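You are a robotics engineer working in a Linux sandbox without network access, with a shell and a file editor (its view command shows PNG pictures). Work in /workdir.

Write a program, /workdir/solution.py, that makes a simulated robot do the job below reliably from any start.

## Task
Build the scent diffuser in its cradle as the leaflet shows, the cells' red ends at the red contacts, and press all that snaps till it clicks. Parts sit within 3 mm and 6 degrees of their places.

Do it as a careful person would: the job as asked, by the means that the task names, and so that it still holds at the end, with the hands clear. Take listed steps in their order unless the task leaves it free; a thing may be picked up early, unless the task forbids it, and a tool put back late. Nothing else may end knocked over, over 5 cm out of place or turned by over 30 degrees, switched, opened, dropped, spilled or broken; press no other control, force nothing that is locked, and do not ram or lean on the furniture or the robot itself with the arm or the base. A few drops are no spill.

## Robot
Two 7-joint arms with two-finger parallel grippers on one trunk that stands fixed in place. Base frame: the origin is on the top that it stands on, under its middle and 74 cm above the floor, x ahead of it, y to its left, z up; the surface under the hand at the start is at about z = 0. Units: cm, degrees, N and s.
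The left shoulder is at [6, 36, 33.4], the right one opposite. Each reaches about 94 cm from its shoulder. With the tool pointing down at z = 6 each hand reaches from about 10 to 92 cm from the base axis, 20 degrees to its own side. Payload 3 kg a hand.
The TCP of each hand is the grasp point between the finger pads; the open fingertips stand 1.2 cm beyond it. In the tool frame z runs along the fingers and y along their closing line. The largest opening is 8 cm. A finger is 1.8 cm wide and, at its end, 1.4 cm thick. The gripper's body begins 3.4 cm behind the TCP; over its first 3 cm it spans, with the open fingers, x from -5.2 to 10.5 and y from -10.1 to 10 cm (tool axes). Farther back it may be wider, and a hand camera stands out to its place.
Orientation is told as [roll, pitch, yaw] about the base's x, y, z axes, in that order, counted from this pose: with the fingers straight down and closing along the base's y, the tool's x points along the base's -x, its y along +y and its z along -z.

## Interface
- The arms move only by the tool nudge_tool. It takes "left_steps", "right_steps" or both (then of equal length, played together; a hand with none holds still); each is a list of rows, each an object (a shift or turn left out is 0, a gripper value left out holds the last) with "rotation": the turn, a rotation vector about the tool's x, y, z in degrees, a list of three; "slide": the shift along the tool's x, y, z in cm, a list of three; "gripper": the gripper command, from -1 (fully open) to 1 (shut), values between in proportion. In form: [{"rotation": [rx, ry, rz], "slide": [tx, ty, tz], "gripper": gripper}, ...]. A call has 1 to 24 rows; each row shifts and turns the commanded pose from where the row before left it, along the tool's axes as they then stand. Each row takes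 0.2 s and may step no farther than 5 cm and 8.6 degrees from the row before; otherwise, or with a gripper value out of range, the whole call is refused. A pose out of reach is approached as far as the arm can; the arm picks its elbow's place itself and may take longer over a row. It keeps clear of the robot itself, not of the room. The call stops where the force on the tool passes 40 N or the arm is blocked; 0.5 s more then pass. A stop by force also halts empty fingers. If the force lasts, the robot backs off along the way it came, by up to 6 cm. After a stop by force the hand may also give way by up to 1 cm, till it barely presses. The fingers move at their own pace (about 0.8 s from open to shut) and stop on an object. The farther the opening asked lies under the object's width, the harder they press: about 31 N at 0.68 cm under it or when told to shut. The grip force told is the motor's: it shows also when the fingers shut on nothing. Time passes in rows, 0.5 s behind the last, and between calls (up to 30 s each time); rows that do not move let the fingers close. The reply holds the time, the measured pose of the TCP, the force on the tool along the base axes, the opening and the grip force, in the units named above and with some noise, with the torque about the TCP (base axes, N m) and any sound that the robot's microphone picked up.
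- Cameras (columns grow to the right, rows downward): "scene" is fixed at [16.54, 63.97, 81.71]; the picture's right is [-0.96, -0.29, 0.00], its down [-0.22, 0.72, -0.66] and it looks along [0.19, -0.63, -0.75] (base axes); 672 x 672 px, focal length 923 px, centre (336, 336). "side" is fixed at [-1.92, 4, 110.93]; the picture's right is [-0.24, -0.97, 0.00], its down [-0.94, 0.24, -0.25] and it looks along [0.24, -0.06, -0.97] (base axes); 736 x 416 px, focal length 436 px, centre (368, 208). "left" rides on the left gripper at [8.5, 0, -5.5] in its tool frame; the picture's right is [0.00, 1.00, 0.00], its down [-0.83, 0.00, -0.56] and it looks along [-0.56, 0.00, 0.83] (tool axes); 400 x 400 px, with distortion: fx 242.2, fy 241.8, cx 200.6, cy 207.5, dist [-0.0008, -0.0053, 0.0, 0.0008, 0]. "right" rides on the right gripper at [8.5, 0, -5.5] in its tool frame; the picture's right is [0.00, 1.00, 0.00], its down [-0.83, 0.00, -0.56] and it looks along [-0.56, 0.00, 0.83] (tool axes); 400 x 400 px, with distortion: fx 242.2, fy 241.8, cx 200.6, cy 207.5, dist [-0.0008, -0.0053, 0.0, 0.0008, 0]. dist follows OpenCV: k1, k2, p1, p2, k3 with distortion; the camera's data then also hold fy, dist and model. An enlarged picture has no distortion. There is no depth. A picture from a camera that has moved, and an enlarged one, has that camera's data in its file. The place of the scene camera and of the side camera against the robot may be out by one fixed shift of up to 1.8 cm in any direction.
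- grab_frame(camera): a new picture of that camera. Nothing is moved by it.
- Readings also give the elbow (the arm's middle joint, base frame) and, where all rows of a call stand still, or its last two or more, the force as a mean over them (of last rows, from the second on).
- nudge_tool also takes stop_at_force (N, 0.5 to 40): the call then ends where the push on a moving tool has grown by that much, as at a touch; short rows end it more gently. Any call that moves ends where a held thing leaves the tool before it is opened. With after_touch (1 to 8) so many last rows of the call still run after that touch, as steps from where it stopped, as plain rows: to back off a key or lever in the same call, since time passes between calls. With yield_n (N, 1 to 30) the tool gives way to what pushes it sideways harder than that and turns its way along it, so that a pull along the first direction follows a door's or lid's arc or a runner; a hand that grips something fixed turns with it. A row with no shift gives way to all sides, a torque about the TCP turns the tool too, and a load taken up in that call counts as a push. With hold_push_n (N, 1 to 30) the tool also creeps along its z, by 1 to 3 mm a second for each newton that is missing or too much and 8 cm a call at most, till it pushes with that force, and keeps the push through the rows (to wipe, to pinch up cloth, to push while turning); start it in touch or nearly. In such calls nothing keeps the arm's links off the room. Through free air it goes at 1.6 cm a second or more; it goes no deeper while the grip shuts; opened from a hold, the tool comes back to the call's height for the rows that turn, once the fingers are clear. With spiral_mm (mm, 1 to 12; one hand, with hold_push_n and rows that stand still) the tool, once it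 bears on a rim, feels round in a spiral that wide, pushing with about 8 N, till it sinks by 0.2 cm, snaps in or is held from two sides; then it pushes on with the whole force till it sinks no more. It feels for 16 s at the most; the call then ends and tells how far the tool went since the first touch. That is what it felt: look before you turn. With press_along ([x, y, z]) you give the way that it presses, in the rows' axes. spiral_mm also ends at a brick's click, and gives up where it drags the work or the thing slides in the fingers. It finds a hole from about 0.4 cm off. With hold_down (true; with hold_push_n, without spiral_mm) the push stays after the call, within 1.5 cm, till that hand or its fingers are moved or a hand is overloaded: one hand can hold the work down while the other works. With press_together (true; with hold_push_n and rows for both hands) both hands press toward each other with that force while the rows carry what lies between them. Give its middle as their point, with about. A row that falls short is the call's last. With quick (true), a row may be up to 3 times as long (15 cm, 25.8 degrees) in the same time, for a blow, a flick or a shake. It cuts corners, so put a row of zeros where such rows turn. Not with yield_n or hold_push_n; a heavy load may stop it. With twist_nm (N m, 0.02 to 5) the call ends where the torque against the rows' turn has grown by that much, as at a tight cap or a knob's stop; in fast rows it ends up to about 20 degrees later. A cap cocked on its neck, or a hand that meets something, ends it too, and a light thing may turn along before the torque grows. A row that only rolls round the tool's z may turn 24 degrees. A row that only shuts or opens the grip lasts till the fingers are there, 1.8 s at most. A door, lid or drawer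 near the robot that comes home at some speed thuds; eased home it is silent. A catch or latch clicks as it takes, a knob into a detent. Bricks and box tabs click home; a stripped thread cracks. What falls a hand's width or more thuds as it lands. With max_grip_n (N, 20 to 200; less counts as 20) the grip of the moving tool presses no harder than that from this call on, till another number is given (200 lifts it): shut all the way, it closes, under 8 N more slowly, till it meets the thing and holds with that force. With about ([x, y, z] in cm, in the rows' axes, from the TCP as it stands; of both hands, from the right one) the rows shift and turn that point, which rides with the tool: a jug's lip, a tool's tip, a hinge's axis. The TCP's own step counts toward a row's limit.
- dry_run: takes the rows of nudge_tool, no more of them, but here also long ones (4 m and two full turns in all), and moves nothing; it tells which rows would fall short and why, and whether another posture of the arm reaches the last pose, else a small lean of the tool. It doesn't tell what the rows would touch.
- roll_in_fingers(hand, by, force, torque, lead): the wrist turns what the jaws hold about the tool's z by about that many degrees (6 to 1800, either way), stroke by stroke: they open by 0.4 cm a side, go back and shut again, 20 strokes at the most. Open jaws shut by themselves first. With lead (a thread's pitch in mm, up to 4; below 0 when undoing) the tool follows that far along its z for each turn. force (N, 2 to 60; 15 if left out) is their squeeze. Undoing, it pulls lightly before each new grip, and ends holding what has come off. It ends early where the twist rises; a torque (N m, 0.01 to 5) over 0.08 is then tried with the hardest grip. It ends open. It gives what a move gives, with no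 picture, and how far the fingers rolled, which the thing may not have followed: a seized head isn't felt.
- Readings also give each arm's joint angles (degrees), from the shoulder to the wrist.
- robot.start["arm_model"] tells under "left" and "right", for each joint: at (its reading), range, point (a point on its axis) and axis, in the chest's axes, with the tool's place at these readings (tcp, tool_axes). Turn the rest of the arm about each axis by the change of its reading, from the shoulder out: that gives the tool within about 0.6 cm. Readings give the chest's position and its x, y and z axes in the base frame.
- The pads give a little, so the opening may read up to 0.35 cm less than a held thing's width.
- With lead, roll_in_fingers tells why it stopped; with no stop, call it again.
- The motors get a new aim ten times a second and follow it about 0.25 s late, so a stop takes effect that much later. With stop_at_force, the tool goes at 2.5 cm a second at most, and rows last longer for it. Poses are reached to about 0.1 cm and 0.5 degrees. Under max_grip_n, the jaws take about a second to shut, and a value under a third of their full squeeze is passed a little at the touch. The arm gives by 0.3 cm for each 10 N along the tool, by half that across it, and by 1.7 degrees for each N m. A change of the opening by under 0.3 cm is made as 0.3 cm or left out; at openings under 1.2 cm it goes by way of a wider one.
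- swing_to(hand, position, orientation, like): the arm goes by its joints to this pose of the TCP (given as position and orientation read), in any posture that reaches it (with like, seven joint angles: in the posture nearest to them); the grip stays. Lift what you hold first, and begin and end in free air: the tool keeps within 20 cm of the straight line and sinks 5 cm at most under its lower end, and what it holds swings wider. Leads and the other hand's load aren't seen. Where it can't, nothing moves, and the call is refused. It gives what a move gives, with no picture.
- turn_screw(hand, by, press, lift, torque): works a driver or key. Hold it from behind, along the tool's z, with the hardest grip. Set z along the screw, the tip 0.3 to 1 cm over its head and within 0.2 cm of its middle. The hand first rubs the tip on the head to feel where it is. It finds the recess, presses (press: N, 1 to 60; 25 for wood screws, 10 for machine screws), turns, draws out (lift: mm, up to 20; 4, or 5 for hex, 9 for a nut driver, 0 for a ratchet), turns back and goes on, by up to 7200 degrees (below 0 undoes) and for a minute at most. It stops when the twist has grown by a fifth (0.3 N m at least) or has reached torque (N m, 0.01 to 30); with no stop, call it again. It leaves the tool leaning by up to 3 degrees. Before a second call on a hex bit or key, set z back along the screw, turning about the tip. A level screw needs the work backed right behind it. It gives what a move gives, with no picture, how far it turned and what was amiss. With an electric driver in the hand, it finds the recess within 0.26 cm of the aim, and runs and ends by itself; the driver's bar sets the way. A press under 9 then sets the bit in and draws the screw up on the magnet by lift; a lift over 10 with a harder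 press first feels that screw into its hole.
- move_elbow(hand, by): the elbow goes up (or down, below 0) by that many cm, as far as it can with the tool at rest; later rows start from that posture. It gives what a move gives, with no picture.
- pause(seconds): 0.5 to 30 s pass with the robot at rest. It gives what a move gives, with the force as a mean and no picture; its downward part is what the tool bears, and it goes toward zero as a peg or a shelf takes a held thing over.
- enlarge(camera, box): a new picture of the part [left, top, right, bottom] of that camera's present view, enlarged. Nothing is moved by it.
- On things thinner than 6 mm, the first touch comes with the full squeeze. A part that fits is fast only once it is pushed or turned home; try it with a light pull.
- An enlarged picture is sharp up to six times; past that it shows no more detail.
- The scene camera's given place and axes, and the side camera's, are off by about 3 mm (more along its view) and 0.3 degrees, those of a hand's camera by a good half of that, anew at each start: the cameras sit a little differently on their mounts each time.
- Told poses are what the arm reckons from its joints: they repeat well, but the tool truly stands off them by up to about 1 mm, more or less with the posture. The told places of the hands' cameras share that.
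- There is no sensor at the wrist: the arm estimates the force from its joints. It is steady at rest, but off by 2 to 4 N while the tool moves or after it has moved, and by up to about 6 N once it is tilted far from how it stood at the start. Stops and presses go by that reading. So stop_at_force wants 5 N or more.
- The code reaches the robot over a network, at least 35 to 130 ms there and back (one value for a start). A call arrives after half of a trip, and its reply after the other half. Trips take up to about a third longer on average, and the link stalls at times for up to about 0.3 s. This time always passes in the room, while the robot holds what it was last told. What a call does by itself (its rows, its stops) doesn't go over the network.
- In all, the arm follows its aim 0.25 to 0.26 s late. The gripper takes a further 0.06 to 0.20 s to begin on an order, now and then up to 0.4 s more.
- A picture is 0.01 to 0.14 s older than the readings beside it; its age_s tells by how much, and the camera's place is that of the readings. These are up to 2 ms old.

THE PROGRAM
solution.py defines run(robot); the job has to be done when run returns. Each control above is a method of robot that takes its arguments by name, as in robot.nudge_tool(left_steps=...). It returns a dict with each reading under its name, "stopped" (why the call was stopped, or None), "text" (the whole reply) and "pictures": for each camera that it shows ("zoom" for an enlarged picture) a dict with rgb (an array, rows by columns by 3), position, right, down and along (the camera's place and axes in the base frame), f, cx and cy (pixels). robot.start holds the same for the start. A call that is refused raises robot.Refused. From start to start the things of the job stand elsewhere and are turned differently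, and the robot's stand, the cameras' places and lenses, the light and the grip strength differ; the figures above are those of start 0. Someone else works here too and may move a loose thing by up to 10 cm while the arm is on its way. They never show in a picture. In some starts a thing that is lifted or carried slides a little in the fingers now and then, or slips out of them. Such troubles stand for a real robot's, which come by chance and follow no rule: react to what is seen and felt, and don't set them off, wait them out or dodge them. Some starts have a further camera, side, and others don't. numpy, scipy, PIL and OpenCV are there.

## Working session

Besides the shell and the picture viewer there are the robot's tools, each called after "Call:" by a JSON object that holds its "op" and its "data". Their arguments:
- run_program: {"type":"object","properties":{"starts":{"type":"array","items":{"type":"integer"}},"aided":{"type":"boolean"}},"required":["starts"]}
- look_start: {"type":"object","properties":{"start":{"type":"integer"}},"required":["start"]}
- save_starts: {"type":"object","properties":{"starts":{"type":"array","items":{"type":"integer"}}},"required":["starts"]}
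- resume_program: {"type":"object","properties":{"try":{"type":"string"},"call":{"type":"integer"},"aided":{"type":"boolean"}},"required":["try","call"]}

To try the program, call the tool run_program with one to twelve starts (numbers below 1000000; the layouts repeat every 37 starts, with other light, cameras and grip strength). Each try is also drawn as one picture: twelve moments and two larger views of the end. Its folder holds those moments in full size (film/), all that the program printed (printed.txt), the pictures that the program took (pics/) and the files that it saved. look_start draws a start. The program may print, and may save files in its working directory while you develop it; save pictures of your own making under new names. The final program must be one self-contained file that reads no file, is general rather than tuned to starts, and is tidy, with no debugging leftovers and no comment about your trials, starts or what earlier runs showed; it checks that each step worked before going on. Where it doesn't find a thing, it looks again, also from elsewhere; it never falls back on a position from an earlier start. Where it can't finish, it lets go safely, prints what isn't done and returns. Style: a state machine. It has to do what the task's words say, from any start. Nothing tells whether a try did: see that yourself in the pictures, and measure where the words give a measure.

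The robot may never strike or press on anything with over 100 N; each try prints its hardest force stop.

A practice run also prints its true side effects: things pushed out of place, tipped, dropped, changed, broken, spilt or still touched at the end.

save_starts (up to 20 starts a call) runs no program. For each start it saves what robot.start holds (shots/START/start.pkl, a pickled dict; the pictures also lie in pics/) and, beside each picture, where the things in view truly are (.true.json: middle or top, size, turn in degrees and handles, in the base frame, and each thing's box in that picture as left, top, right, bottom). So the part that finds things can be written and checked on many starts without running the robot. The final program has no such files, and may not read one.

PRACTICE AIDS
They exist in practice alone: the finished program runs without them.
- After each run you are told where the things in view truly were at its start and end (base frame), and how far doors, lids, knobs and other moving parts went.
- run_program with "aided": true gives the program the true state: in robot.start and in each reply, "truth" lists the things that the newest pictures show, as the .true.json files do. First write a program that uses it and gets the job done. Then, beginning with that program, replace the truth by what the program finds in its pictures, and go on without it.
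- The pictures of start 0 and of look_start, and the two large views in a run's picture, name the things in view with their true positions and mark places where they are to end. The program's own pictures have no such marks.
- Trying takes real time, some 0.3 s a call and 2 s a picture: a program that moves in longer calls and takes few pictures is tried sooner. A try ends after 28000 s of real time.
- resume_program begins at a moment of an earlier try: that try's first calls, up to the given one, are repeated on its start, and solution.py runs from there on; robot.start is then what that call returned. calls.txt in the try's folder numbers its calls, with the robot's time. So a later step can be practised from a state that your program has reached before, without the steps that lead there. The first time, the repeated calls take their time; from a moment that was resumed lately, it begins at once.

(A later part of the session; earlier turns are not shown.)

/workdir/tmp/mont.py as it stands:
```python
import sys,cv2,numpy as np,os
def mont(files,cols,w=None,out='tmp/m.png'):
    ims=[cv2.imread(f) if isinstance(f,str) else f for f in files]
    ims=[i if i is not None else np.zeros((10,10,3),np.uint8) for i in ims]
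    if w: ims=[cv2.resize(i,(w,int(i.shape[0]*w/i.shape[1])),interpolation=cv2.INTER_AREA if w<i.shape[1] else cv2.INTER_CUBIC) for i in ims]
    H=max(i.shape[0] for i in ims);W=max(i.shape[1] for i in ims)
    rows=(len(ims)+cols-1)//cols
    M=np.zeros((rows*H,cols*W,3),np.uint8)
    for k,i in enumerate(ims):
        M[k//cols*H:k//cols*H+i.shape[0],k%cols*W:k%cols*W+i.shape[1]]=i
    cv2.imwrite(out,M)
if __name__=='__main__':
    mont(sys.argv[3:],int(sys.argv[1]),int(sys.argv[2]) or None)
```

```bash
cd /workdir; cat src/a_geometry.py src/b_shapes.py
```

```text
import itertools
from dataclasses import dataclass, field
from functools import cached_property

import cv2
import numpy as np
from scipy import ndimage
from scipy.spatial.transform import Rotation

# ----------------------------------------------------------------------------
# Poses: 4 x 4 matrices, lengths in cm, angles in degrees
# ----------------------------------------------------------------------------

UP = np.array([0.0, 0.0, 1.0])
POINTING_DOWN = np.diag([-1.0, 1.0, -1.0])


def frame(place=(0, 0, 0), axes=np.eye(3)):
    pose = np.eye(4)
    pose[:3, :3], pose[:3, 3] = axes, place
    return pose


def turn(vector):
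    return Rotation.from_rotvec(np.array(vector, float), degrees=True).as_matrix()


def turn_of(axes):
    return Rotation.from_matrix(axes).as_rotvec(degrees=True)


def flat(x=0.0, y=0.0, z=0.0, yaw=0.0):
    return frame((x, y, z), turn((0, 0, yaw)))


def inverse(pose):
    return frame(-pose[:3, :3].T @ pose[:3, 3], pose[:3, :3].T)


def carry(pose, points):
    return np.asarray(points, float) @ pose[:3, :3].T + pose[:3, 3]


def shifted(pose, step):
    """The pose moved by step[:3] and turned in place by step[3:], both in base axes."""
    step = np.r_[step, np.zeros(6 - len(step))]
    return frame(pose[:3, 3] + step[:3], turn(step[3:]) @ pose[:3, :3])


def step_between(start, end):
    return np.r_[end[:3, 3] - start[:3, 3], turn_of(end[:3, :3] @ start[:3, :3].T)]


def heading(vector):
    return float(np.degrees(np.arctan2(vector[1], vector[0])))


def wrapped(angle, period=360.0):
    return (angle + period / 2) % period - period / 2


def angle_between(a, b):
    return float(np.degrees(np.arctan2(np.linalg.norm(np.cross(a, b)), np.dot(a, b))))


def unit(vector):
    return vector / np.maximum(np.linalg.norm(vector, axis=-1, keepdims=True), 1e-9)


def polar(radius, angle):
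    return radius * np.cos(np.radians(angle)), radius * np.sin(np.radians(angle))


def spread(xy, z, tilt, yaw):
    """Covariance of a pose, from its standard deviations."""
    return np.diag(np.square([xy, xy, z, tilt, tilt, yaw]).astype(float))


# ----------------------------------------------------------------------------
# Shapes: the edges that a thing shows, and the solids that hide edges
# ----------------------------------------------------------------------------

class Shape:
    def __init__(self, pitch=0.2):
        self.pitch = pitch
        self.points, self.tangents = np.zeros((0, 3)), np.zeros((0, 3))
        self.boxes, self.cones, self.flanks = [], [], []

    def _count(self, length, least):
        return max(least, int(length / self.pitch + 0.437))

    def _add(self, points, tangents):
        self.points = np.vstack([self.points, points])
        self.tangents = np.vstack([self.tangents, np.broadcast_to(tangents, points.shape)])
        return self

    def line(self, a, b, margin=0.06):
        a, b = np.array(a, float), np.array(b, float)
        length = np.linalg.norm(b - a)
        share = min(margin / length, 0.3)
        return self._add(a + np.outer(np.linspace(share, 1 - share, self._count(length, 2)), b - a), unit(b - a))

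    def loop(self, corners, z, margin=0.06):
        for a, b in zip(corners, corners[1:] + corners[:1]):
            self.line((*a, z), (*b, z), margin)
        return self

    def rectangle(self, x, y, z, margin=0.06):
        return self.loop([(x[0], y[0]), (x[1], y[0]), (x[1], y[1]), (x[0], y[1])], z, margin)

    def arc(self, radius, z, at=(0, 0), start=0.0, end=360.0):
        count = self._count(np.radians(end - start) * radius, max(2, int((end - start) / 30)))
        angles = start + (np.arange(count) + 0.5) * (end - start) / count
        c, s = polar(1.0, angles)
        return self._add(np.c_[at[0] + radius * c, at[1] + radius * s, np.full(count, z)], np.c_[-s, c, 0 * c])

    def block(self, x, y, z):
        """A box that only hides."""
        self.boxes.append(np.sort([x, y, z], axis=1).T)
        return self

    def box(self, x, y, z, margin=0.06, foot=True, posts=True):
        self.rectangle(x, y, z[1], margin)
        if foot:
            self.rectangle(x, y, z[0], margin)
        if posts:
            for corner in itertools.product(x, y):
                self.line((*corner, z[0]), (*corner, z[1]))
        return self.block(x, y, z)

    def lathe(self, profile, at=(0, 0), rims=None):
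        """A turned body; the profile of (radius, z) runs up its outside."""
        for i, (radius, z) in enumerate(profile):
            if radius > 0 and (rims is None or i in rims):
                self.arc(radius, z, at)
        for (r0, z0), (r1, z1) in zip(profile, profile[1:]):
            self.cones.append((*at, r0, z0, r1, z1))
            if z1 - z0 > 0.25:
                self.flanks.append((*at, r0, z0, r1, z1))
        return self

    def post(self, radius, z, at=(0, 0), chamfer=0.0, foot=True):
        top = [(radius, z[1] - chamfer), (radius - chamfer, z[1])] if chamfer else [(radius, z[1])]
        return self.lathe([(0, z[0]), (radius, z[0]), *top, (0, z[1])], at, (1, 2, 3) if foot else (2, 3))

    @cached_property
    def skin(self):
        """Points all over the surface, about half a cm apart."""
        points = [self.points]
        for low, high in self.boxes:
            x, y = (np.linspace(a, b, 2 + int((b - a) / 0.7)) for a, b in zip(low[:2], high[:2]))
            points.append(list(itertools.product(x, y, high[2:])))
        for x, y, r0, z0, r1, z1 in self.cones:
            for share in np.linspace(0, 1, 2 + int(np.hypot(r1 - r0, z1 - z0) / 0.6)):
                radius = r0 + share * (r1 - r0)
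                c, s = polar(radius, np.linspace(0, 360, 4 + int(14 * radius), endpoint=False))
                points.append(np.c_[x + c, y + s, np.full(len(c), z0 + share * (z1 - z0))])
        points = np.vstack(points)
        return points[np.unique(np.round(points / 0.3), axis=0, return_index=True)[1]]

    def edges(self, eye):
        """Edge points and their directions, with the outlines of round bodies as seen from the eye."""
        points, tangents = [self.points], [self.tangents]
        for x, y, r0, z0, r1, z1 in self.flanks:
            away = max(np.hypot(eye[0] - x, eye[1] - y), 1e-6)
            cosine = (r0 + (r1 - r0) * (eye[2] - z0) / (z1 - z0)) / away
            if abs(cosine) < 1:
                shares = np.linspace(0.15, 0.85, self._count(z1 - z0, 2))
                for side in (-1, 1):
                    c, s = polar(1.0, heading(eye[:2] - (x, y)) + side * np.degrees(np.arccos(cosine)))
                    a, b = np.array([x + r0 * c, y + r0 * s, z0]), np.array([x + r1 * c, y + r1 * s, z1])
                    points.append(a + np.outer(shares, b - a))
                    tangents.append(np.tile(unit(b - a), (len(shares), 1)))
        return np.vstack(points), np.vstack(tangents)

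    def hides(self, points, eye, swell=-0.012):
        """Which of the points lie behind one of the solids."""
        rays = eye - points
        reach = np.linalg.norm(rays, axis=1)[:, None]
        rays = rays / reach
        rays[np.abs(rays) < 1e-9] = 1e-9
        hidden = np.zeros(len(points), bool)
        if self.boxes:
            boxes = np.array(self.boxes) + np.array([-swell, swell])[:, None]
            t = (boxes[None] - points[:, None, None]) / rays[:, None, None]
            enter, leave = t.min(2).max(2), t.max(2).min(2)
            hidden |= ((leave > np.maximum(enter, 0)) & (enter < reach)).any(1)
        if self.cones:
            x, y, r0, z0, r1, z1 = np.array(self.cones, float).T
            px, py, pz = points[:, :1] - x, points[:, 1:2] - y, points[:, 2:] - z0
            dx, dy, dz = rays[:, :1], rays[:, 1:2], rays[:, 2:]
            level = np.abs(z1 - z0) < 1e-6
            t = -pz / dz
            radius = np.hypot(px + t * dx, py + t * dy)
            inside = (radius > np.minimum(r0, r1) - swell - 0.013) & (radius < np.maximum(r0, r1) + swell)
            hidden |= (level & inside & (t > 0.04) & (t < reach)).any(1)
            rise = np.where(level, 1.0, z1 - z0)
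            slope = (r1 - r0) / rise
            here = r0 + swell * np.sign(rise) + slope * pz
            a = dx ** 2 + dy ** 2 - (slope * dz) ** 2 + 1e-12
            b = px * dx + py * dy - here * slope * dz
            square = b ** 2 - a * (px ** 2 + py ** 2 - here ** 2)
            for sign in (-1, 1):
                t = (-b + sign * np.sqrt(np.maximum(square, 0))) / a
                share = (pz + t * dz) / rise
                hidden |= (~level & (square > 0) & (t > 0.06) & (t < reach) & (share > 0) & (share < 1)).any(1)
        return hidden


class Group:
    """Shapes that keep their poses toward each other."""

    def __init__(self, *members):
        self.members = members

    def edges(self, eye):
        each = [(shape.edges(carry(inverse(pose), eye)), pose) for shape, pose in self.members]
        return (np.vstack([carry(pose, points) for (points, _), pose in each]),
                np.vstack([tangents @ pose[:3, :3].T for (_, tangents), pose in each]))

    def hides(self, points, eye, swell=-0.012):
        return hidden_by(self.members, points, eye, swell)

    @cached_property
    def skin(self):
        return np.vstack([carry(pose, shape.skin) for shape, pose in self.members])


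def hidden_by(bodies, points, eye, swell):
    hidden = np.zeros(len(points), bool)
    for shape, pose in bodies:
        back = inverse(pose)
        hidden |= shape.hides(carry(back, points), carry(back, eye), swell)
    return hidden



# ----------------------------------------------------------------------------
# The kit. Each part's origin is under its middle; x runs toward the fan
# ----------------------------------------------------------------------------

SIDES = (-1, 1)
TURRET_X = 5.5
LYING = turn((0, 90, 0))


def both(half):
    return -half, half


def fivefold(shape, corners, z):
    for k in range(5):
        turned = carry(flat(yaw=72 * k), [(*corner, z) for corner in corners])
        for a, b in zip(turned, turned[1:]):
            shape.line(a, b, 0.04)


def cradle_shape():
    shape = Shape().block(both(9.5), both(3.6), (0, 0.6))
    for a in SIDES:
        shape.line((-5.6, a * 3.6, 0.6), (5.6, a * 3.6, 0.6)).line((-9.5, a * 3.6, 0), (9.5, a * 3.6, 0))
        for z in (0.6, 1.1):
            shape.line((a * 8.87, -2.95, z), (a * 8.87, 2.95, z))
        shape.line((a * 9.5, -3.6, 0.6), (a * 9.5, 3.6, 0.6))
        shape.block((a * 8.87, a * 9.5), both(3.6), (0, 1.1)).block((a * 9.07, a * 9.3), both(3.4), (0, 1.3))
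        shape.loop([(a * 9.5, -1.15), (a * 11.5, -1.15), (a * 11.5, 1.15), (a * 9.5, 1.15)], 0.4)
        shape.block((a * 9.5, a * 11.5), both(1.15), (0, 0.4)).post(0.445, (0.4, 0.7), (a * 10.52, 0))
        for b in SIDES:
            shape.box((a * 5.62, a * 8.87), (b * 2.96, b * 3.6), (0.6, 1.1))
            shape.box((a * 5.82, a * 8.67), (b * 3.16, b * 3.5), (0.6, 1.3), foot=False, posts=False)
    return shape


def chassis_shape():
    shape = Shape().box(both(8.8), both(2.9), (0, 0.78)).box(both(8.5), both(2.55), (0.78, 1.09))
    for a in SIDES:
        for b in SIDES:
            shape.post(0.375, (1.09, 1.4), (TURRET_X + a * 1.6, b * 1.6)).post(0.375, (1.09, 1.9), (a * 1.6, b * 1.7))
        shape.post(0.167, (1.4, 3.0), (TURRET_X + a * 1.6, a * 1.6), 0.1).post(0.167, (1.9, 2.6), (a * 1.6, 1.7), 0.1)
        shape.box((-3.02, -2.81), (a * 0.5, a * 1.7), (1.09, 2.6)).box((-8.37, -8.17), (a * 0.5, a * 1.7), (1.09, 2.84))
        for x in (-7.0, -4.2):
            clip = (x - 0.29, x + 0.29)
            shape.box(clip, (a * 0.33, a * 1.87), (1.09, 1.46), posts=False)
            shape.box(clip, (a * 0.06, a * 0.33), (1.09, 2.2), foot=False).box(clip, (a * 1.87, a * 2.13), (1.09, 2.2))
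    return shape


def fan_shape():
    shape = Shape(0.12).box(both(2.0), both(2.0), (0, 1.0), margin=0.35, posts=False).arc(1.7, 1.0).arc(0.72, 0.95)
    for corner in itertools.product(both(1.6), repeat=2):
        shape.arc(0.2, 1.0, corner)
    return shape


def board_shape():
    shape = Shape(0.12).box(both(2.2), both(2.3), (0, 0.15), margin=0.3, posts=False)
    shape.box(both(0.68), (0.12, 1.48), (0.15, 1.16), foot=False).post(0.3, (1.16, 2.77), (0, 0.8), 0.1, foot=False)
    for a in SIDES:
        shape.arc(0.2, 0.15, (a * 1.6, 1.7)).box((a * 0.664, a * 1.536), (-1.736, -0.864), (0.15, 0.92))
        shape.post(0.22, (0.92, 2.8), (a * 1.1, -1.3), 0.1)
    return shape


def cell_shape():
    body = Shape(0.1).lathe([(0, -2.5), (0.71, -2.5), (0.71, 1.25), (0.71, 2.32), (0, 2.32)])
    return Group((body, frame((0, 0, 0.71), LYING)))


def cover_shape():
    shape = Shape().box(both(8.8), both(2.9), (0, 2.9)).rectangle((-7.98, -3.2), both(2.085), 2.9)
    shape.lathe([(2.32, 2.9), (2.32, 3.27), (2.14, 3.27), (2.14, 2.9)], (TURRET_X, 0), rims=(1, 2))
    shape.arc(1.48, 2.9, (TURRET_X, 0)).arc(0.4, 2.9, (0, 0.8))
    for a in SIDES:
        shape.arc(0.32, 2.9, (a * 1.1, -1.3)).arc(0.25, 2.9, (a * 1.1, -2.455))
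    return shape


def hatch_shape():
    shape = Shape(0.12).box(both(2.65), both(2.35), (0.4, 0.55), posts=False)
    return shape.box(both(1.35), both(0.59), (0.55, 1.45)).block(both(2.3), both(2.0), (0, 0.4))


def button_shape(radius, height):
    return Shape(0.08).post(radius, (0, height), chamfer=0.125)


def cup_shape():
    profile = [(0, 0), (2.75, 0), (2.75, 1.89), (2.45, 1.89), (2.45, 3.15), (2.355, 3.29), (2.25, 3.29),
               (2.146, 3.13), (2.146, 1.7), (0, 1.7)]
    shape = Shape(0.15).lathe(profile, rims=range(1, 8))
    for k in range(5):
        shape.arc(0.645, 1.89, polar(1.13, 72 * k)).arc(0.34, 1.89, polar(1.13, 72 * k))
    return shape


def bundle_shape():
    shape = Shape(0.1).arc(2.07, 3.78).arc(2.07, 4.09)
    shape.cones += [(0, 0, 1.8, 0.6, 1.8, 5.87), (0, 0, 1.95, 5.87, 1.95, 6.8), (0, 0, 1.95, 6.8, 0, 6.8)]
    for b in SIDES:
        fivefold(shape, [(0.309, b * 0.167), (1.597, b * 1.104)], 6.8)
        fivefold(shape, [(0.41, b * 0.135), (1.52, b * 0.943)], 6.8)
        fivefold(shape, [(1.859, 0), (1.824, b * 0.45), (1.71, b * 0.85)], 6.8)
        fivefold(shape, [(1.9, 0), (1.86, b * 0.45), (1.75, b * 0.85)], 0.86)
        for z in (5.87, 6.8):
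            fivefold(shape, [(1.966, 0), (1.922, b * 0.5), (1.806, b * 0.95)], z)
    return shape


class Clear(Shape):
    def hides(self, points, eye, swell=0.0):
        return np.zeros(len(points), bool)


def sleeve_shape():
    return Clear(0.15).lathe([(2.762, 0), (2.762, 6.8)]).arc(2.56, 0).arc(2.56, 6.8)


def vent_cap_shape():
    profile = [(0, 0), (2.4, 0), (2.4, 0.7), (2.766, 0.7), (2.766, 1.69), (2.466, 2.0), (0, 2.0)]
    shape = Shape(0.12).lathe(profile, rims=(3, 4, 5))
    for b in SIDES:
        fivefold(shape, [(0.68, b * 0.13), (1.35, b * 0.62)], 2.0)
    for k in range(5):
        shape.arc(1.67, 2.0, start=72 * k - 19, end=72 * k + 19)
    return shape
```

```bash
cd /workdir; cat src/c_fitting.py src/d_hand.py
```

```text
# ----------------------------------------------------------------------------
# Pictures, and fitting a shape's edges to them
# ----------------------------------------------------------------------------

class Picture:
    """One pinhole picture; the camera's pose has the axes right, down and along."""

    def __init__(self, data, pose):
        self.rgb, self.pose, self.eye = data["rgb"], pose, pose[:3, 3]
        self.f, self.centre = data["f"], np.array([data["cx"], data["cy"]]) - 0.5
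        self.size = np.array(self.rgb.shape[1::-1])
        self.soft = cv2.GaussianBlur(self.rgb.astype(np.float32), (0, 0), 0.8)

    def project(self, points):
        local = (np.asarray(points, float) - self.eye) @ self.pose[:3, :3]
        depth = np.maximum(local[..., 2], 1e-3)
        return self.centre + self.f * local[..., :2] / depth[..., None], depth

    def shows(self, pixels, margin=0.0):
        return ((pixels >= margin) & (pixels <= self.size - 1 - margin)).all(-1)

    def sample(self, pixels, image=None):
        pixels = np.asarray(pixels, np.float32)
        return cv2.remap(self.soft if image is None else image, pixels[..., 0], pixels[..., 1],
                         cv2.INTER_LINEAR, borderMode=cv2.BORDER_REPLICATE)

    def on_plane(self, pixels, z):
        local = (np.asarray(pixels, float) - self.centre) / self.f
        rays = np.concatenate([local, np.ones_like(local[..., :1])], -1) @ self.pose[:3, :3].T
        return self.eye + rays * ((z - self.eye[2]) / np.minimum(rays[..., 2], -1e-6))[..., None]


@dataclass
class Fit:
    pose: np.ndarray
    cov: np.ndarray
    support: float = 0.0
    count: int = 0


@dataclass
class Crossings:
    """For each visible edge point: the picture's edges across it, in cm, and how a step of the pose moves it."""
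    offsets: np.ndarray
    strengths: np.ndarray
    levers: np.ndarray
    pixel: np.ndarray
    index: np.ndarray

    def agreement(self, steps, blur):
        width = np.maximum(blur, 1.1 * self.pixel).astype(np.float32)[:, None, None]
        moved = (self.levers @ steps.T).astype(np.float32)[:, None, :]
        miss = (self.offsets[:, :, None] - moved) / width
        return self.strengths[:, :, None] * np.exp(-0.5 * np.minimum(miss * miss, 50))


def visible_edges(shape, pose, eye, blockers):
    local_eye = carry(inverse(pose), eye)
    points, tangents = shape.edges(local_eye)
    index = np.flatnonzero(~shape.hides(points, local_eye))
    index = index[~hidden_by(blockers, carry(pose, points[index]), eye, 0.02)]
    return carry(pose, points[index]), tangents[index] @ pose[:3, :3].T, index


def edges_across(picture, pixels, normals, reach, keep=6):
    """The strongest edges within reach pixels along each normal: their offsets, and strengths from 0 to 1."""
    along = np.arange(-reach - 2, reach + 3)
    lines = pixels[:, None] + normals[:, None] * along[:, None]
    sideways = normals[:, None, ::-1] * (1, -1)
    profile = sum(picture.sample(lines + k * sideways) for k in (-4, -2, 0, 2, 4)) / 5
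    profile = np.sqrt(profile + 8) * 16
    slope = np.linalg.norm(profile[:, 2:] - profile[:, :-2], axis=2) / 2
    slope *= picture.shows(lines[:, 1:-1], 1)
    before, here, after = slope[:, :-2], slope[:, 1:-1], slope[:, 2:]
    floor = 1.2 + 2.0 * np.percentile(here, 35)
    strength = np.where((here > before) & (here >= after), here ** 3 / (here ** 3 + floor ** 3), 0)
    strength *= 0.75 + 0.25 * here / (here + 6 * floor)
    offset = along[2:-2] + 0.5 * (before - after) / np.minimum(before - 2 * here + after, -1e-6)
    best = np.argsort(-strength, axis=1)[:, :keep]
    return np.take_along_axis(offset, best, 1), np.take_along_axis(strength, best, 1)


def crossings(shape, pose, pictures, blockers, reach):
    found, seen = [], {}
    for picture in pictures:
        key = tuple(np.round(picture.eye, 1))
        if key not in seen:
            seen[key] = visible_edges(shape, pose, picture.eye, blockers)
        points, tangents, index = seen[key]
        pixels, depth = picture.project(points)
        run = (picture.project(points + 0.01 * tangents)[0] - pixels) * (depth / picture.f / 0.01)[:, None]
        use = picture.shows(pixels, 4) & (np.linalg.norm(run, axis=1) > 0.25) & (depth > 2)
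        if not use.any():
            continue
        points, pixels, pixel = points[use], pixels[use], depth[use] / picture.f
        normals = unit(run[use])[:, ::-1] * (1, -1)
        offsets, strengths = edges_across(picture, pixels, normals, int(np.clip(reach / np.median(pixel), 4, 70)))
        inward = -((pixels - picture.centre) * normals).sum(1) / picture.f
        push = np.c_[normals, inward] @ picture.pose[:3, :3].T
        levers = np.c_[push, np.radians(np.cross(points - pose[:3, 3], push))]
        found.append((offsets * pixel[:, None], strengths, levers, pixel, index[use]))
    if sum(len(item[0]) for item in found) < 8:
        return None
    offsets, strengths, levers, pixel, index = (np.concatenate(column) for column in zip(*found))
    return Crossings(offsets.astype(np.float32), strengths.astype(np.float32), levers, pixel, index)


def settle(cross, step, pull, prior, blurs):
    """Robust least squares on the step; pull is the way back to the expected pose, prior its information."""
    rows = np.arange(len(cross.pixel))
    information = prior
    for blur in blurs:
        agreement = cross.agreement(step[None], blur)[:, :, 0]
        best = agreement.argmax(1)
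        weight = agreement[rows, best] / (np.maximum(blur, 1.1 * cross.pixel) ** 2) * min(1.0, 120 / len(rows))
        weighted = cross.levers.T * weight
        information = prior + weighted @ cross.levers
        step = np.linalg.solve(information, weighted @ cross.offsets[rows, best] + prior @ pull)
    return step, information


def search(cross, cov, sway):
    """The step within the covariance that lays most edges on the picture's edges."""
    thin = slice(None, None, max(1, len(cross.pixel) // 220))
    some = Crossings(*(column[thin] for column in vars(cross).values()))
    root = np.linalg.cholesky(cov)
    dice = np.random.default_rng(0)
    tries = dice.normal(size=(900, 6)) * 1.2
    tries[0] = 0
    scale = 1.0
    while True:
        scale *= 0.45
        blur = 0.6 * scale * sway
        score = some.agreement(tries @ root.T, blur).max(1).mean(0) - 0.003 * (tries ** 2).sum(1)
        best = tries[np.argsort(-score)[:12]]
        if blur < 1.5 * np.median(some.pixel):
            return best[0] @ root.T
        tries = np.vstack([best, np.repeat(best, 35, axis=0) + dice.normal(size=(420, 6)) * scale])


def fit_shape(shape, pose, cov, pictures, blockers=()):
    """The pose, near the expected one, at which the shape's edges lie on those of the pictures."""
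    probe = crossings(shape, pose, pictures, blockers, 0.0)
    if probe is None:
        return Fit(pose, cov)
    sway = float(np.sqrt(np.einsum("ij,jk,ik->i", probe.levers, cov, probe.levers).mean()))
    found = shifted(pose, search(crossings(shape, pose, pictures, blockers, 3.2 * sway), cov, sway))
    prior = np.linalg.inv(cov)
    for width in (2.5, 1.5):
        cross = crossings(shape, found, pictures, blockers, 0.08)
        if cross is None:
            return Fit(pose, cov)
        blurs = np.median(cross.pixel) * np.linspace(width, 1.1, 6)
        step, information = settle(cross, np.zeros(6), step_between(found, pose), prior, blurs)
        found = shifted(found, step)
    support = cross.agreement(step[None], 1.5 * np.median(cross.pixel)).max(1).mean()
    return Fit(found, np.linalg.inv(information), float(support), len(cross.pixel))


# ----------------------------------------------------------------------------
# One arm with its gripper and camera
# ----------------------------------------------------------------------------

CAMERA_MOUNT = frame((8.5, 0, -5.5), turn((0, -34.216, 0)) @ turn((0, 0, 90)))
FINGERTIP = 1.2
FINGER_EDGES = [((0.872, 0.913, -0.499), (0.826, 0.924, 0.999)), ((0.85, 0.785, -0.501), (-0.85, 0.786, -0.492)),
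                ((0.738, 0.101, 1.107), (0.748, 0.8, 1.122)), ((-0.858, 0.05, -0.481), (-0.865, 0.699, -0.495))]


def finger_edges(opening):
    shape = Shape(0.05)
    for side, ends in itertools.product(SIDES, FINGER_EDGES):
        shape.line(*[(x, side * (opening / 2 + y), z) for x, y, z in ends], margin=0.08)
    return shape


def hand_shape(opening):
    """The gripper as boxes in the tool frame: the fingers first."""
    shape, gap = Shape(), opening / 2
    for side in SIDES:
        shape.block(both(0.9), (side * gap, side * (gap + 1.45)), (-0.6, FINGERTIP))
        shape.block(both(1.0), (side * (gap + 0.8), side * (gap + 2.1)), (-1.8, -0.6))
        shape.block(both(1.1), (side * (gap + 1.2), side * (gap + 2.65)), (-3.4, -1.8))
    shape.block(both(2.2), both(10.3), (-4.2, -3.4)).block(both(3.2), both(10.3), (-10.5, -4.2))
    shape.block((-5.2, -3.0), both(2.2), (-9.6, -5.4)).block(both(6.0), both(6.0), (-28.0, -10.5))
    return shape


def tool_axes(yaw, tilt=0.0):
    """Fingers down, then leaned about their closing line; a tilt above 0 lifts the camera."""
    return turn((0, 0, yaw)) @ turn((0, tilt, 0)) @ POINTING_DOWN


def tool_yaw(pose):
    return heading(pose[:3, 1]) - 90


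def rows_along(start, poses, pace, twist=8.0):
    rows = []
    for end in poses:
        step = step_between(start, end)
        count = int(np.ceil(max(np.linalg.norm(step[:3]) / pace, np.linalg.norm(step[3:]) / twist, 1e-3)))
        for k in range(count):
            axes = shifted(start, step * k / count)[:3, :3]
            rows.append({"slide": (step[:3] @ axes / count).tolist(), "rotation": (step[3:] @ axes / count).tolist()})
        start = end
    return rows


class Hand:
    def __init__(self, robot, side):
        self.robot, self.side, self.mount = robot, side, CAMERA_MOUNT
        arm = robot.start["arm_model"][side]
        self.shoulder = np.array(robot.start["chest position"]) + arm["point"][0]
        self.outward = np.sign(self.shoulder[1])
        self.roll_middle = -45.0 * self.outward
        self.sounds = []
        self.read(robot.start)
        self.lens = robot.start["pictures"][side]
        self.camera_shift = self.lens["position"] - (self.pose @ CAMERA_MOUNT)[:3, 3]

    def read(self, reply):
        axes = Rotation.from_euler("xyz", reply[f"{self.side}_orientation"], degrees=True).as_matrix()
        self.pose = frame(reply[f"{self.side}_position"], axes @ POINTING_DOWN)
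        self.opening = reply[f"{self.side}_gripper_width"]
        self.force = np.array(reply[f"{self.side}_wrist_force"])
        self.reply = reply
        return reply

    def send(self, rows, **options):
        """Plays the rows; tells whether they all ran."""
        for first in range(0, len(rows), 24):
            if self.read(self.robot.nudge_tool(**{f"{self.side}_steps": rows[first:first + 24]}, **options))["stopped"]:
                return False
        return True

    def follow(self, poses, pace=4.0, **options):
        return self.send(rows_along(self.pose, poses, pace), **options)

    def reach(self, pose, pace=2.0, within=0.025):
        """Goes to the pose and takes out what the joints' friction leaves."""
        for _ in range(4):
            if not self.follow([pose], pace):
                return False
            miss = step_between(self.pose, pose)
            if np.linalg.norm(miss[:3]) < within and np.linalg.norm(miss[3:]) < 10 * within:
                break
        return np.linalg.norm(miss[:3]) < 0.3

    def open_to(self, opening, **options):
        return self.send([{"gripper": float(np.clip(1 - opening / 4, -1, 1))}], **options)

    def rest(self, seconds=0.5):
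        self.read(self.robot.pause(seconds=seconds))

    def can_follow(self, poses):
        rows = rows_along(self.pose, poses, 400, 170)
        return f"{self.side} hand would fall short" not in self.robot.dry_run(**{f"{self.side}_steps": rows})

    def round_shoulder(self, pose):
        """Distance and bearing from the shoulder, the wrist's roll and the tool's lean."""
        away = pose[:2, 3] - self.shoulder[:2]
        roll = self.roll_middle + wrapped(tool_yaw(pose) - heading(away) - self.roll_middle)
        lean = turn_of(turn((0, 0, -tool_yaw(pose))) @ pose[:3, :3] @ POINTING_DOWN)
        return np.r_[np.linalg.norm(away), heading(away), roll, lean]

    def pose_at(self, place, z):
        distance, bearing, roll = place[:3]
        axes = turn((0, 0, bearing + roll)) @ turn(place[3:]) @ POINTING_DOWN
        return frame((*(self.shoulder[:2] + polar(distance, bearing)), z), axes)

    def arc_to(self, start, end, height):
        a, b = self.round_shoulder(start), self.round_shoulder(end)
        count = int(np.ceil(max(abs(b[1] - a[1]) / 20, abs(b[2] - a[2]) / 45, 1)))
        return [self.pose_at(a + (b - a) * share, height) for share in np.linspace(0, 1, count + 1)] + [end]

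    def picture(self, data):
        axes = Rotation.from_matrix(np.c_[data["right"], data["down"], data["along"]]).as_matrix()
        return Picture(data, frame(data["position"] - self.camera_shift, axes) @ inverse(CAMERA_MOUNT) @ self.mount)

    def photograph(self, points, margin=0.3, tiles=2):
        """Enlarged pictures, at most tiles by tiles, of as many of the points as the camera sees."""
        view = Picture(self.lens, self.pose @ self.mount)
        pixels, depth = view.project(points)
        seen = view.shows(pixels) & (depth > 2)
        if not seen.any():
            return []
        pixels, border = pixels[seen], margin * view.f / np.median(depth[seen])
        low, high = np.maximum(pixels.min(0) - border, 0), np.minimum(pixels.max(0) + border, view.size)
        side = int(np.ceil(max((high - low).max() / tiles, view.size[0] / 6)))
        counts = np.ceil((high - low) / side - 1e-6).astype(int)
        pictures = []
        for cell in itertools.product(*map(range, counts)):
            corner = (low + high) / 2 + (cell - counts / 2) * side
            corner = np.clip(np.round(corner), 0, view.size - side).astype(int)
            if (np.abs(pixels - corner - side / 2) < side / 2 + border / 2).all(1).any():
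                reply = self.robot.enlarge(camera=self.side, box=[*corner.tolist(), *(corner + side).tolist()])
                pictures.append(self.picture(reply["pictures"]["zoom"]))
        return pictures

    def body(self):
        return hand_shape(self.opening), self.pose

    def calibrate(self):
        """Finds how the camera sits on its mount from where it sees the fingers."""
        edges, along = finger_edges(self.opening), self.pose[:3, :3] @ self.mount[:3, 2]
        points = carry(self.pose, edges.points)
        pictures = [picture for side in SIDES for picture in self.photograph(points[side * edges.points[:, 1] > 0], 0.5, 1)]
        cov = spread(0.1, 0.1, 0.12, 0.12)
        cov[:3, :3] += np.outer(along, along) * 0.04
        fit = fit_shape(edges, self.pose, cov, pictures)
        if fit.support > 0.45:
            self.mount = inverse(fit.pose) @ self.pose @ self.mount
        return fit.support > 0.45
```

```bash
cd /workdir; cat dev/exp.py; cat dev/core.py; cat dev/sv.py
```

```text
import sys,pickle,time,os; sys.path[:0]=['/workdir/dev','/workdir/tmp']
from core import *
from mont import mont
from types import SimpleNamespace as NS
class Rec:
    def __init__(s,robot,n=0): s._r=robot; s.n=n; s.start=robot.start; s.truth={}; s.note(robot.start)
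    def note(s,r):
        if r.get('truth'): s.last_truth=r['truth']
    def __getattr__(s,k):
        f=getattr(s._r,k)
        def g(**a):
            s.n+=1; r=f(**a); s.note(r)
            extra={k:v for k,v in r.items() if not(k.startswith(('left_','right_','chest','left ','right ')) or k in('text','pictures','truth','time_s','stopped','stops so far','taken','elbow') or 'times; it has' in k or k.startswith('stopped in'))}
            if k!='dry_run' and (r['stopped'] or extra): print('   #',s.n,k,(r['stopped'] or '')[:110],extra)
            return r
        return g
SH=dict(cradle=cradle_shape(),chassis=chassis_shape(),fan=fan_shape(),retainer=button_shape(.6,.9),board=board_shape(),cell=cell_shape(),cover=cover_shape(),hatch=hatch_shape(),
 red=button_shape(.7,1.1),green=button_shape(.7,1.1),knob=Shape(.08).post(.92,(0,1.5)),filter=Shape(.12).post(2.0,(0,.9)),cup=cup_shape(),bundle=bundle_shape(),sleeve=sleeve_shape(),vent=vent_cap_shape())
NAME={'diffuser chassis':'chassis','small fan':'fan','fan retainer':'retainer','circuit board':'board','battery cell':'cell','diffuser cover':'cover','battery hatch':'hatch','red key cap':'red','green key cap':'green','speed knob':'knob','filter pad':'filter','turret cup':'cup','scented tube bundle':'bundle','clear sleeve':'sleeve','vent cap':'vent'}
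ANY=tuple(range(0,360,15))
K=dict( # period, tcp, headings of tool yaw in part frame, width
 chassis=(360,(-.5,0,1.35),(0,180),5.8), fan=(90,(0,0,1.4),(0,90,180,270),4), retainer=(0,(0,0,1.4),ANY,1.2), board=(360,(0,.45,1.55),(90,270),1.36),
 cell=(360,(0,0,1.65),(0,180),1.42), cover=(360,(0,0,2.4),(0,180),5.8), hatch=(180,(0,0,1.85),(0,180,90,270),1.18), red=(0,(0,0,1.4),ANY,1.4), green=(0,(0,0,1.4),ANY,1.4), knob=(0,(0,0,1.5),ANY,1.85),
 filter=(0,(0,0,1.65),ANY,4), cup=(72,(0,0,1.7),ANY,5.5), bundle=(72,(0,0,6.4),tuple(range(90,450,36)),3.85), sleeve=(0,(0,0,6),ANY,5.52), vent=(72,(0,0,2.0),ANY,5.53))
STEPS=[('chassis',(0,0,0),.7,'cradle'),('fan',(5.5,0,1.4),1.6,'chassis'),('retainer',(7.1,1.6,2.4),.6,'chassis'),('retainer',(3.9,-1.6,2.4),.6,'chassis'),('board',(0,0,1.9),.7,'chassis'),
 ('cell',(-5.6,1.1,1.45),1.4,'chassis'),('cell',(-5.6,-1.1,1.45),1.4,'chassis'),('cover',(0,0,.78),3.9,'chassis'),('hatch',(-5.6,0,3.28),.4,'cover'),('red',(1.1,-1.3,4.0),.7,'cover'),('green',(-1.1,-1.3,4.0),.7,'cover'),
 ('knob',(0,.8,3.8),.9,'cover'),('filter',(5.5,0,3.68),.4,'cover'),('cup',(5.5,0,3.68),.9,'cover'),('bundle',(5.5,0,4.7),2.3,'cup'),('sleeve',(5.5,0,5.57),5.9,'cup'),('vent',(5.5,0,11.67),.7,'bundle')]
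def clearance(shape,pose,pts):
    if len(pts)==0: return 9
    p=carry(inverse(pose),pts); B=np.array(shape.boxes+[[[3,-2.2,-9.5],[10.6,2.2,-4.5]]])
    d=np.maximum(B[None,:,0]-p[:,None],p[:,None]-B[None,:,1])
    return float(np.where((d<0).all(2),d.max(2),np.linalg.norm(np.maximum(d,0),axis=2)).min())
LEAF=np.array([(58.1+(y+3.7)*.018+z*.466,y,z) for y in np.arange(-24.7,17.5,1.) for z in np.arange(0,27,1.)])
LEAF=np.vstack([LEAF,Shape().box((45.6,53),(6.8,11.15),(0,1.4)).skin])
def fmt(p): return np.r_[p[:3,3],turn_of(p[:3,:3])].round(2)
class X:
    def __init__(s,robot):
        s.r=robot; s.hands={k:Hand(robot,k) for k in('left','right')}
        for h in s.hands.values(): h.calibrate(); print(h.side,step_between(CAMERA_MOUNT,h.mount))
        s.loose=[]
        for t in robot.start['truth']:
            if t['name'] in NAME:
                n=NAME[t['name']]; p=flat(*t['centre'][:2],0,t['yaw'])
                if n=='sleeve': p=flat(*t['centre'][:2],2.76,t['yaw']+90)@frame((-3.4,0,0),LYING)
                s.loose.append([n,p])
        s.loose.append(['vent',flat(54.6,-45.1,0,-104)])
        s.built={'cradle':flat(29.44,-6.04,0,-90.1)}; s.all=[('cradle',s.built['cradle'])]; s.active=None; s.i=0
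        for h in s.hands.values(): h.follow([shifted(h.pose,(0,0,45-h.pose[2,3]))])
        for h in s.hands.values(): s.park(h)
    def __getstate__(s):
        d=dict(vars(s)); d['r']=None; d['hands']={k:{**vars(h),'robot':None} for k,h in s.hands.items()}; d['active']=s.active and s.active.side; return d
    def attach(s,robot):
        s.r=robot
        for k,v in list(s.hands.items()):
            h=Hand.__new__(Hand); vars(h).update(v); h.robot=robot; s.hands[k]=h; h.rest()
        s.active=s.active and s.hands[s.active]
    def park(s,h):
        h.follow(h.arc_to(h.pose,h.pose_at(np.array([42,70*h.outward,0,0,0,0.]),38),38),pace=4.8)
    def work(s): return s.built['chassis'] if 'chassis' in s.built else s.built['cradle']@flat(z=.6)
    def pts(s,skip=None,room=False): return np.vstack(([LEAF] if room else [])+[carry(p,SH[n].skin) for n,p in s.all]+[carry(t[1],SH[t[0]].skin) for t in s.loose if t is not skip])
    def travel(s,h,pose,below=0):
        if s.active not in(None,h): s.park(s.active)
        s.active=h; z=max(s.pts()[:,2].max()+1+max(below,1.2),pose[2,3])
        if h.pose[2,3]>30:
            h.read(s.r.swing_to(hand=h.side,position=h.pose[:3,3].tolist(),orientation=h.reply[h.side+'_orientation'],like=[-65,-30,0,136,0,70,0])); print('   reset',h.reply[h.side+'_joint angles'])
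            h.follow([h.pose_at(np.array([42,20*h.outward,0,0,0,0.]),25)])
        else: h.read(s.r.move_elbow(hand=h.side,by=30))
        h.follow(h.arc_to(h.pose,pose,z)); assert np.abs(step_between(h.pose,pose)).max()<1.5,(step_between(h.pose,pose),h.reply[h.side+'_joint angles'])
    def shot(s,tag,pics,bodies,blockers):
        ims=[overlay(p,bodies,blockers,size=400,pad=400,flip=False) if 0 else draw(p,bodies,blockers) for p in pics]
        if ims: mont(ims,min(4,len(ims)),None,f'{s.i:02d}_{tag}.jpg')
    def fit(s,h,tag,n,pose,cov,blockers,tiles=2):
        pics=h.photograph(carry(pose,SH[n].skin),.4+2*np.sqrt(cov[0,0]),tiles); blockers=[h.body()]+list(blockers)
        F=fit_shape(SH[n],pose,cov,pics,blockers); print(f'  {tag} {n} sup {F.support:.2f} n{F.count} d',step_between(pose,F.pose).round(2))
        s.shot(tag+'_'+n,pics,[(SH[n],F.pose)],blockers); pickle.dump((n,pose,cov,F,[dict(rgb=p.rgb,f=p.f,cx=p.centre[0]+.5,cy=p.centre[1]+.5,pose=p.pose) for p in pics],blockers),open(f'{s.i:02d}_{tag}_{n}.pkl','wb')); return F
    def truth(s,n):
        W=s.work()
        for t in s.r.last_truth:
            if NAME.get(t['name'])==n and np.hypot(*(np.array(t['centre'][:2])-W[:2,3]))<12: print('   TRUE',n,carry(inverse(W),t['centre']).round(2),'yaw',round(wrapped(t['yaw']-heading(W[:3,0])),1),'tilt',t['tilt'],'z',np.array(t['foot_top_z'])-W[2,3].round(2))
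    def plan(s,i,side=None,only=None):
        s.r.grab_frame(camera='scene')
        for t in s.loose:
            m=[q for q in s.r.last_truth if NAME.get(q['name'])==t[0]]
            if len(m)==1 and t[0] not in('sleeve','cell','retainer'): t[1]=flat(*m[0]['centre'][:2],0,m[0]['yaw'])
        n,at,drop,host=STEPS[i]; per,tcp,heads,w=K[n]; best=[]; B=np.vstack([carry(p,SH[m].skin) for m,p in s.all])
        for t in s.loose:
            if t[0]!=n: continue
            P=s.pts(t,True); P=P[np.linalg.norm(P[:,:2]-t[1][:2,3],axis=1)<16]
            for a in only or heads:
                G=frame(tcp,tool_axes(a)); g=t[1]@G; c1=clearance(hand_shape(min(8,w+.7)),g,P)
                for b in range(0,360,per or 30):
                    seat=s.work()@flat(*at,b); c2=clearance(hand_shape(w+.5),seat@G,B)
                    for h in s.hands.values():
                        if side and h.side!=side: continue
                        u,v=h.round_shoulder(g),h.round_shoulder(seat@G)
                        cost=sum(3*max(0,30-x[0])+max(0,x[0]-76)+max(0,abs(x[2]-h.roll_middle)-140)+abs(x[2])/300 for x in(u,v))+2*max(0,1.5-c1)+5*max(0,.5-c2)+20*max(0,.3-c1)+(h is not s.active)*.5+abs(u[2]-v[2])/300
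                        best.append((cost,len(best),h,t,G,b,c1,c2))
        best.sort(); c=best[0]; print('STEP',i,n,c[2].side,'cost %.2f'%c[0],'clear',np.round(c[6:],2),'grip yaw',round(tool_yaw(c[4])),'seat',c[5]); return c[2:6]
    def pick(s,h,t,G,grip=0,force=200,opening=None):
        n=t[0]; w=K[n][3]; top=carry(t[1],SH[n].skin)[:,2].max(); g=t[1]@G
        s.travel(h,shifted(g,(0,0,top+1.2+3-g[2,3]))); h.open_to(8)
        F=s.fit(h,'table',n,t[1],spread(.2,.1,.2,2 if K[n][0] else .01),[]); g=F.pose@G; g=frame(g[:3,3],tool_axes(tool_yaw(g)))
        h.open_to(opening or min(8,w+.7)); h.reach(shifted(g,(0,0,top+1.7-g[2,3]))); assert h.follow([g],.3,stop_at_force=8); h.reach(g,1); h.open_to(grip,max_grip_n=force); h.rest(); assert h.opening>w-.8
        print('  width',h.opening,h.reply[h.side+'_grasp_force']); held=inverse(h.pose)@F.pose; s.loose=[x for x in s.loose if x is not t]
        h.follow([shifted(h.pose,(0,0,2))],1); s.held=held; s.inhand(h,n,'lift'); 
    def inhand(s,h,n,tag,k=1):
        F=s.fit(h,tag,n,h.pose@s.held,spread(.1*k,.04,.7*k,1.5*k if K[n][0] else .01),[]); s.held=inverse(h.pose)@F.pose
    def host(s,h,host,n,tag):
        F=s.fit(h,tag,host,s.built[host],spread(.1,.05,.15,.4),([(SH[n],h.pose@s.held)] if n else [])+[(SH[m],p) for m,p in s.all if m not in(host,'cradle')],3); s.built[host]=F.pose
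        s.all=[(m,F.pose if m==host else p) for m,p in s.all]
    def seat(s,i,b):
        n,at,drop,host=STEPS[i]; ref=flat(0,0,-.6) if host=='cradle' else flat(*[x[1] for x in STEPS if x[0]==host][0])
        p=s.built[host]@inverse(ref)@flat(*at,b); return flat(*p[:3,3],heading(p[:3,0]))
    def align(s,h,i,b):
        n,at,drop,host=STEPS[i]; tool=lambda up:shifted(s.seat(i,b)@inverse(s.held),(0,0,up))
        look=tool(drop+2.0)
        if n in('chassis','cover'): look=look@flat(0,7.5,-1)
        s.travel(h,look,s.held[2,3]); s.host(h,host,n,'far'); h.reach(tool(drop+.4)); s.inhand(h,n,'near',.5)
        if n not in('chassis','cover'): s.host(h,host,n,'near')
        h.reach(tool(drop+.25)); s.goal=tool(0); print('  miss',step_between(h.pose,tool(drop+.25)).round(3))
    def tell(s,h,tag): print('  ',tag,'off',step_between(s.goal,h.pose)[:3].round(2),'F',h.force,'w',h.opening)
    def insert(s,h,over=.15,force=8):
        h.follow([shifted(s.goal,(0,0,-over))],.15,stop_at_force=force); s.tell(h,'insert')
    def push(s,h,f,rows=6): h.send([{}]*rows,hold_push_n=f); s.tell(h,f'push {f}')
    def release(s,h,i,b,gap=.8):
        n=STEPS[i][0]; h.open_to(min(8,K[n][3]+gap)); s.tell(h,'open'); h.follow([shifted(h.pose,(0,0,4))],1); h.open_to(8)
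        F=s.fit(h,'check',n,s.seat(i,b),spread(.08,.2,1.5,1.5 if K[n][0] else .01),[(SH[m],p) for m,p in s.all if m!='cradle']); s.truth(n)
        s.built[n]=flat(*F.pose[:3,3],heading(F.pose[:3,0])-b) if n in('chassis','cover','cup','bundle') else F.pose; s.all.append((n,s.built[n]))
    def press(s,h,point,yaw,f,opening=0):
        p=frame(carry(s.work(),point),tool_axes(yaw)); s.goal=shifted(p,(0,0,1.2)); h.open_to(opening); h.reach(shifted(p,(0,0,3.5))); h.reach(shifted(p,(0,0,1.6)))
        for x in np.atleast_1d(f): s.push(h,float(x))
        h.follow([shifted(h.pose,(0,0,4))],1)
    def save(s): s.i+=1; pickle.dump((s,s.r.n),open(f'state_{s.i}.pkl','wb')); print('== saved',s.i,'call',s.r.n)
def draw(pic,bodies,blockers):
    im=np.clip(pic.rgb[:,:,::-1]*1.3,0,255).astype(np.uint8).copy()
    for sh,po in bodies:
        u=pic.project(visible_edges(sh,po,pic.eye,blockers)[0])[0]
        for q in u[pic.shows(u)]: cv2.circle(im,(int(q[0]*16),int(q[1]*16)),12,(0,255,255),-1,cv2.LINE_AA,4)
    return im
def resume(robot,path):
    x,n=pickle.load(open('/workdir/runs/'+path,'rb')); x.attach(Rec(robot,n)); return x
def put(x,h,n,pose,below=0):
    goal=pose@inverse(x.held); x.goal=goal; x.travel(h,shifted(goal,(0,0,2.5)),below or x.held[2,3]); x.inhand(h,n,'put'); x.goal=pose@inverse(x.held)
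    h.reach(shifted(x.goal,(0,0,.4))); x.insert(h,.2,6); h.open_to(8); h.follow([shifted(h.pose,(0,0,5))],1); x.loose.append([n,pose])
X.put=put
import glob
for _f in sorted(glob.glob('/workdir/src/*.py')): exec(compile(open(_f).read(),_f,'exec'))
np.set_printoptions(precision=3,suppress=True,linewidth=200)
def campose(c):
    A=np.c_[c['right'],c['down'],c['along']]; u,_,v=np.linalg.svd(A); return frame(c['position'],u@v)
def overlay(pic,bodies,blockers=(),size=None,gain=1.4,pad=25,flip=True):
    im=np.clip(pic.rgb[:,:,::-1]*gain,0,255).astype(np.uint8); U=[]
    for sh,po in bodies:
        P,T,_=visible_edges(sh,po,pic.eye,blockers); u=pic.project(P)[0]; U.append(u[pic.shows(u)])
    U=np.vstack(U)
    if len(U)==0: return np.zeros((size or 100,size or 100,3),np.uint8)
    lo=U.min(0)-pad;hi=U.max(0)+pad; k=(size or 600)/(hi-lo).max(); W,H=((hi-lo)*k).astype(int)
    im=cv2.warpAffine(im,np.array([[k,0,-k*lo[0]],[0,k,-k*lo[1]]]),(W,H),flags=cv2.INTER_CUBIC)
    for u in (U-lo)*k: cv2.circle(im,(int(u[0]*16),int(u[1]*16)),14,(0,255,255),-1,cv2.LINE_AA,4)
    return im[::-1,::-1].copy() if flip else im
import sys,pickle,glob; sys.path[:0]=['/workdir/dev','/workdir/tmp']
from core import *
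from mont import mont
def survey(s):
    f=sorted(glob.glob(f'/workdir/runs/*_start{s}/survey.pkl'))[-1]; V=pickle.load(open(f,'rb')); out=[]
    for v in V:
        ps=[]
        for z in v:
            p=Picture({**z,'rgb':cv2.imdecode(z['rgb'],1)},z['pose']); p.tool=z['tool']; p.side=z['side']; ps.append(p)
        out.append(ps)
    return out
def whole(v): return np.vstack([np.hstack([v[0].rgb,v[1].rgb]),np.hstack([v[2].rgb,v[3].rgb])])[::-1,::-1,::-1]
if __name__=='__main__':
    mont([whole(v) for s in sys.argv[1:] for v in survey(int(s))],5,380)
```

View /workdir/start0/pics/000_scene.png

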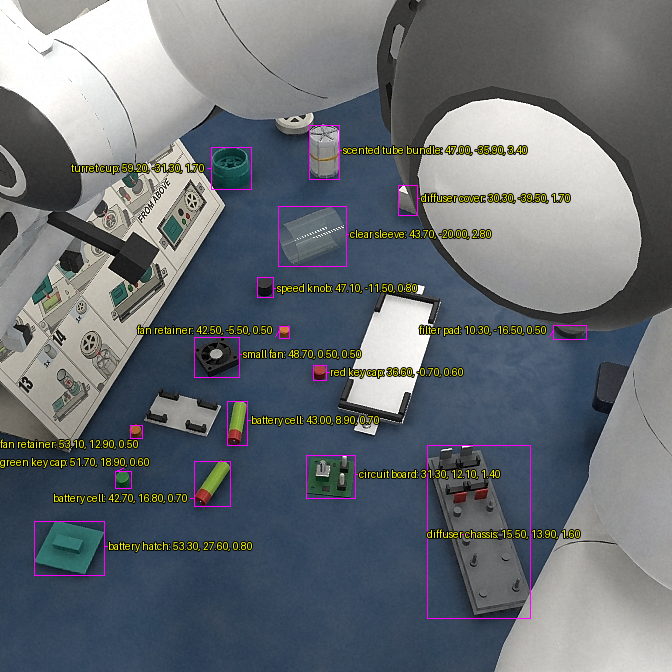

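```bash
cd /workdir; ls runs/016_start0 runs/016_start0/film runs/013_start0 | head -100; python3 dev/sv.py 0
```

```text
runs/013_start0:
06_check_cell.jpg
06_check_cell.pkl
06_far_chassis.jpg
06_far_chassis.pkl
06_lift_cell.jpg
06_lift_cell.pkl
06_near_cell.jpg
06_near_cell.pkl
06_near_chassis.jpg
06_near_chassis.pkl
06_table_cell.jpg
06_table_cell.pkl
calls.txt
film
film.png
pics
printed.txt
solution.py
state_7.pkl

runs/016_start0:
calls.txt
film
film.png
pics
printed.txt
solution.py

runs/016_start0/film:
00_344s.png
01_344s.png
02_344s.png
03_366s.png
04_366s.png
05_366s.png
06_366s.png
07_366s.png
08_366s.png
09_373s.png
10_373s.png
11_373s.png
```

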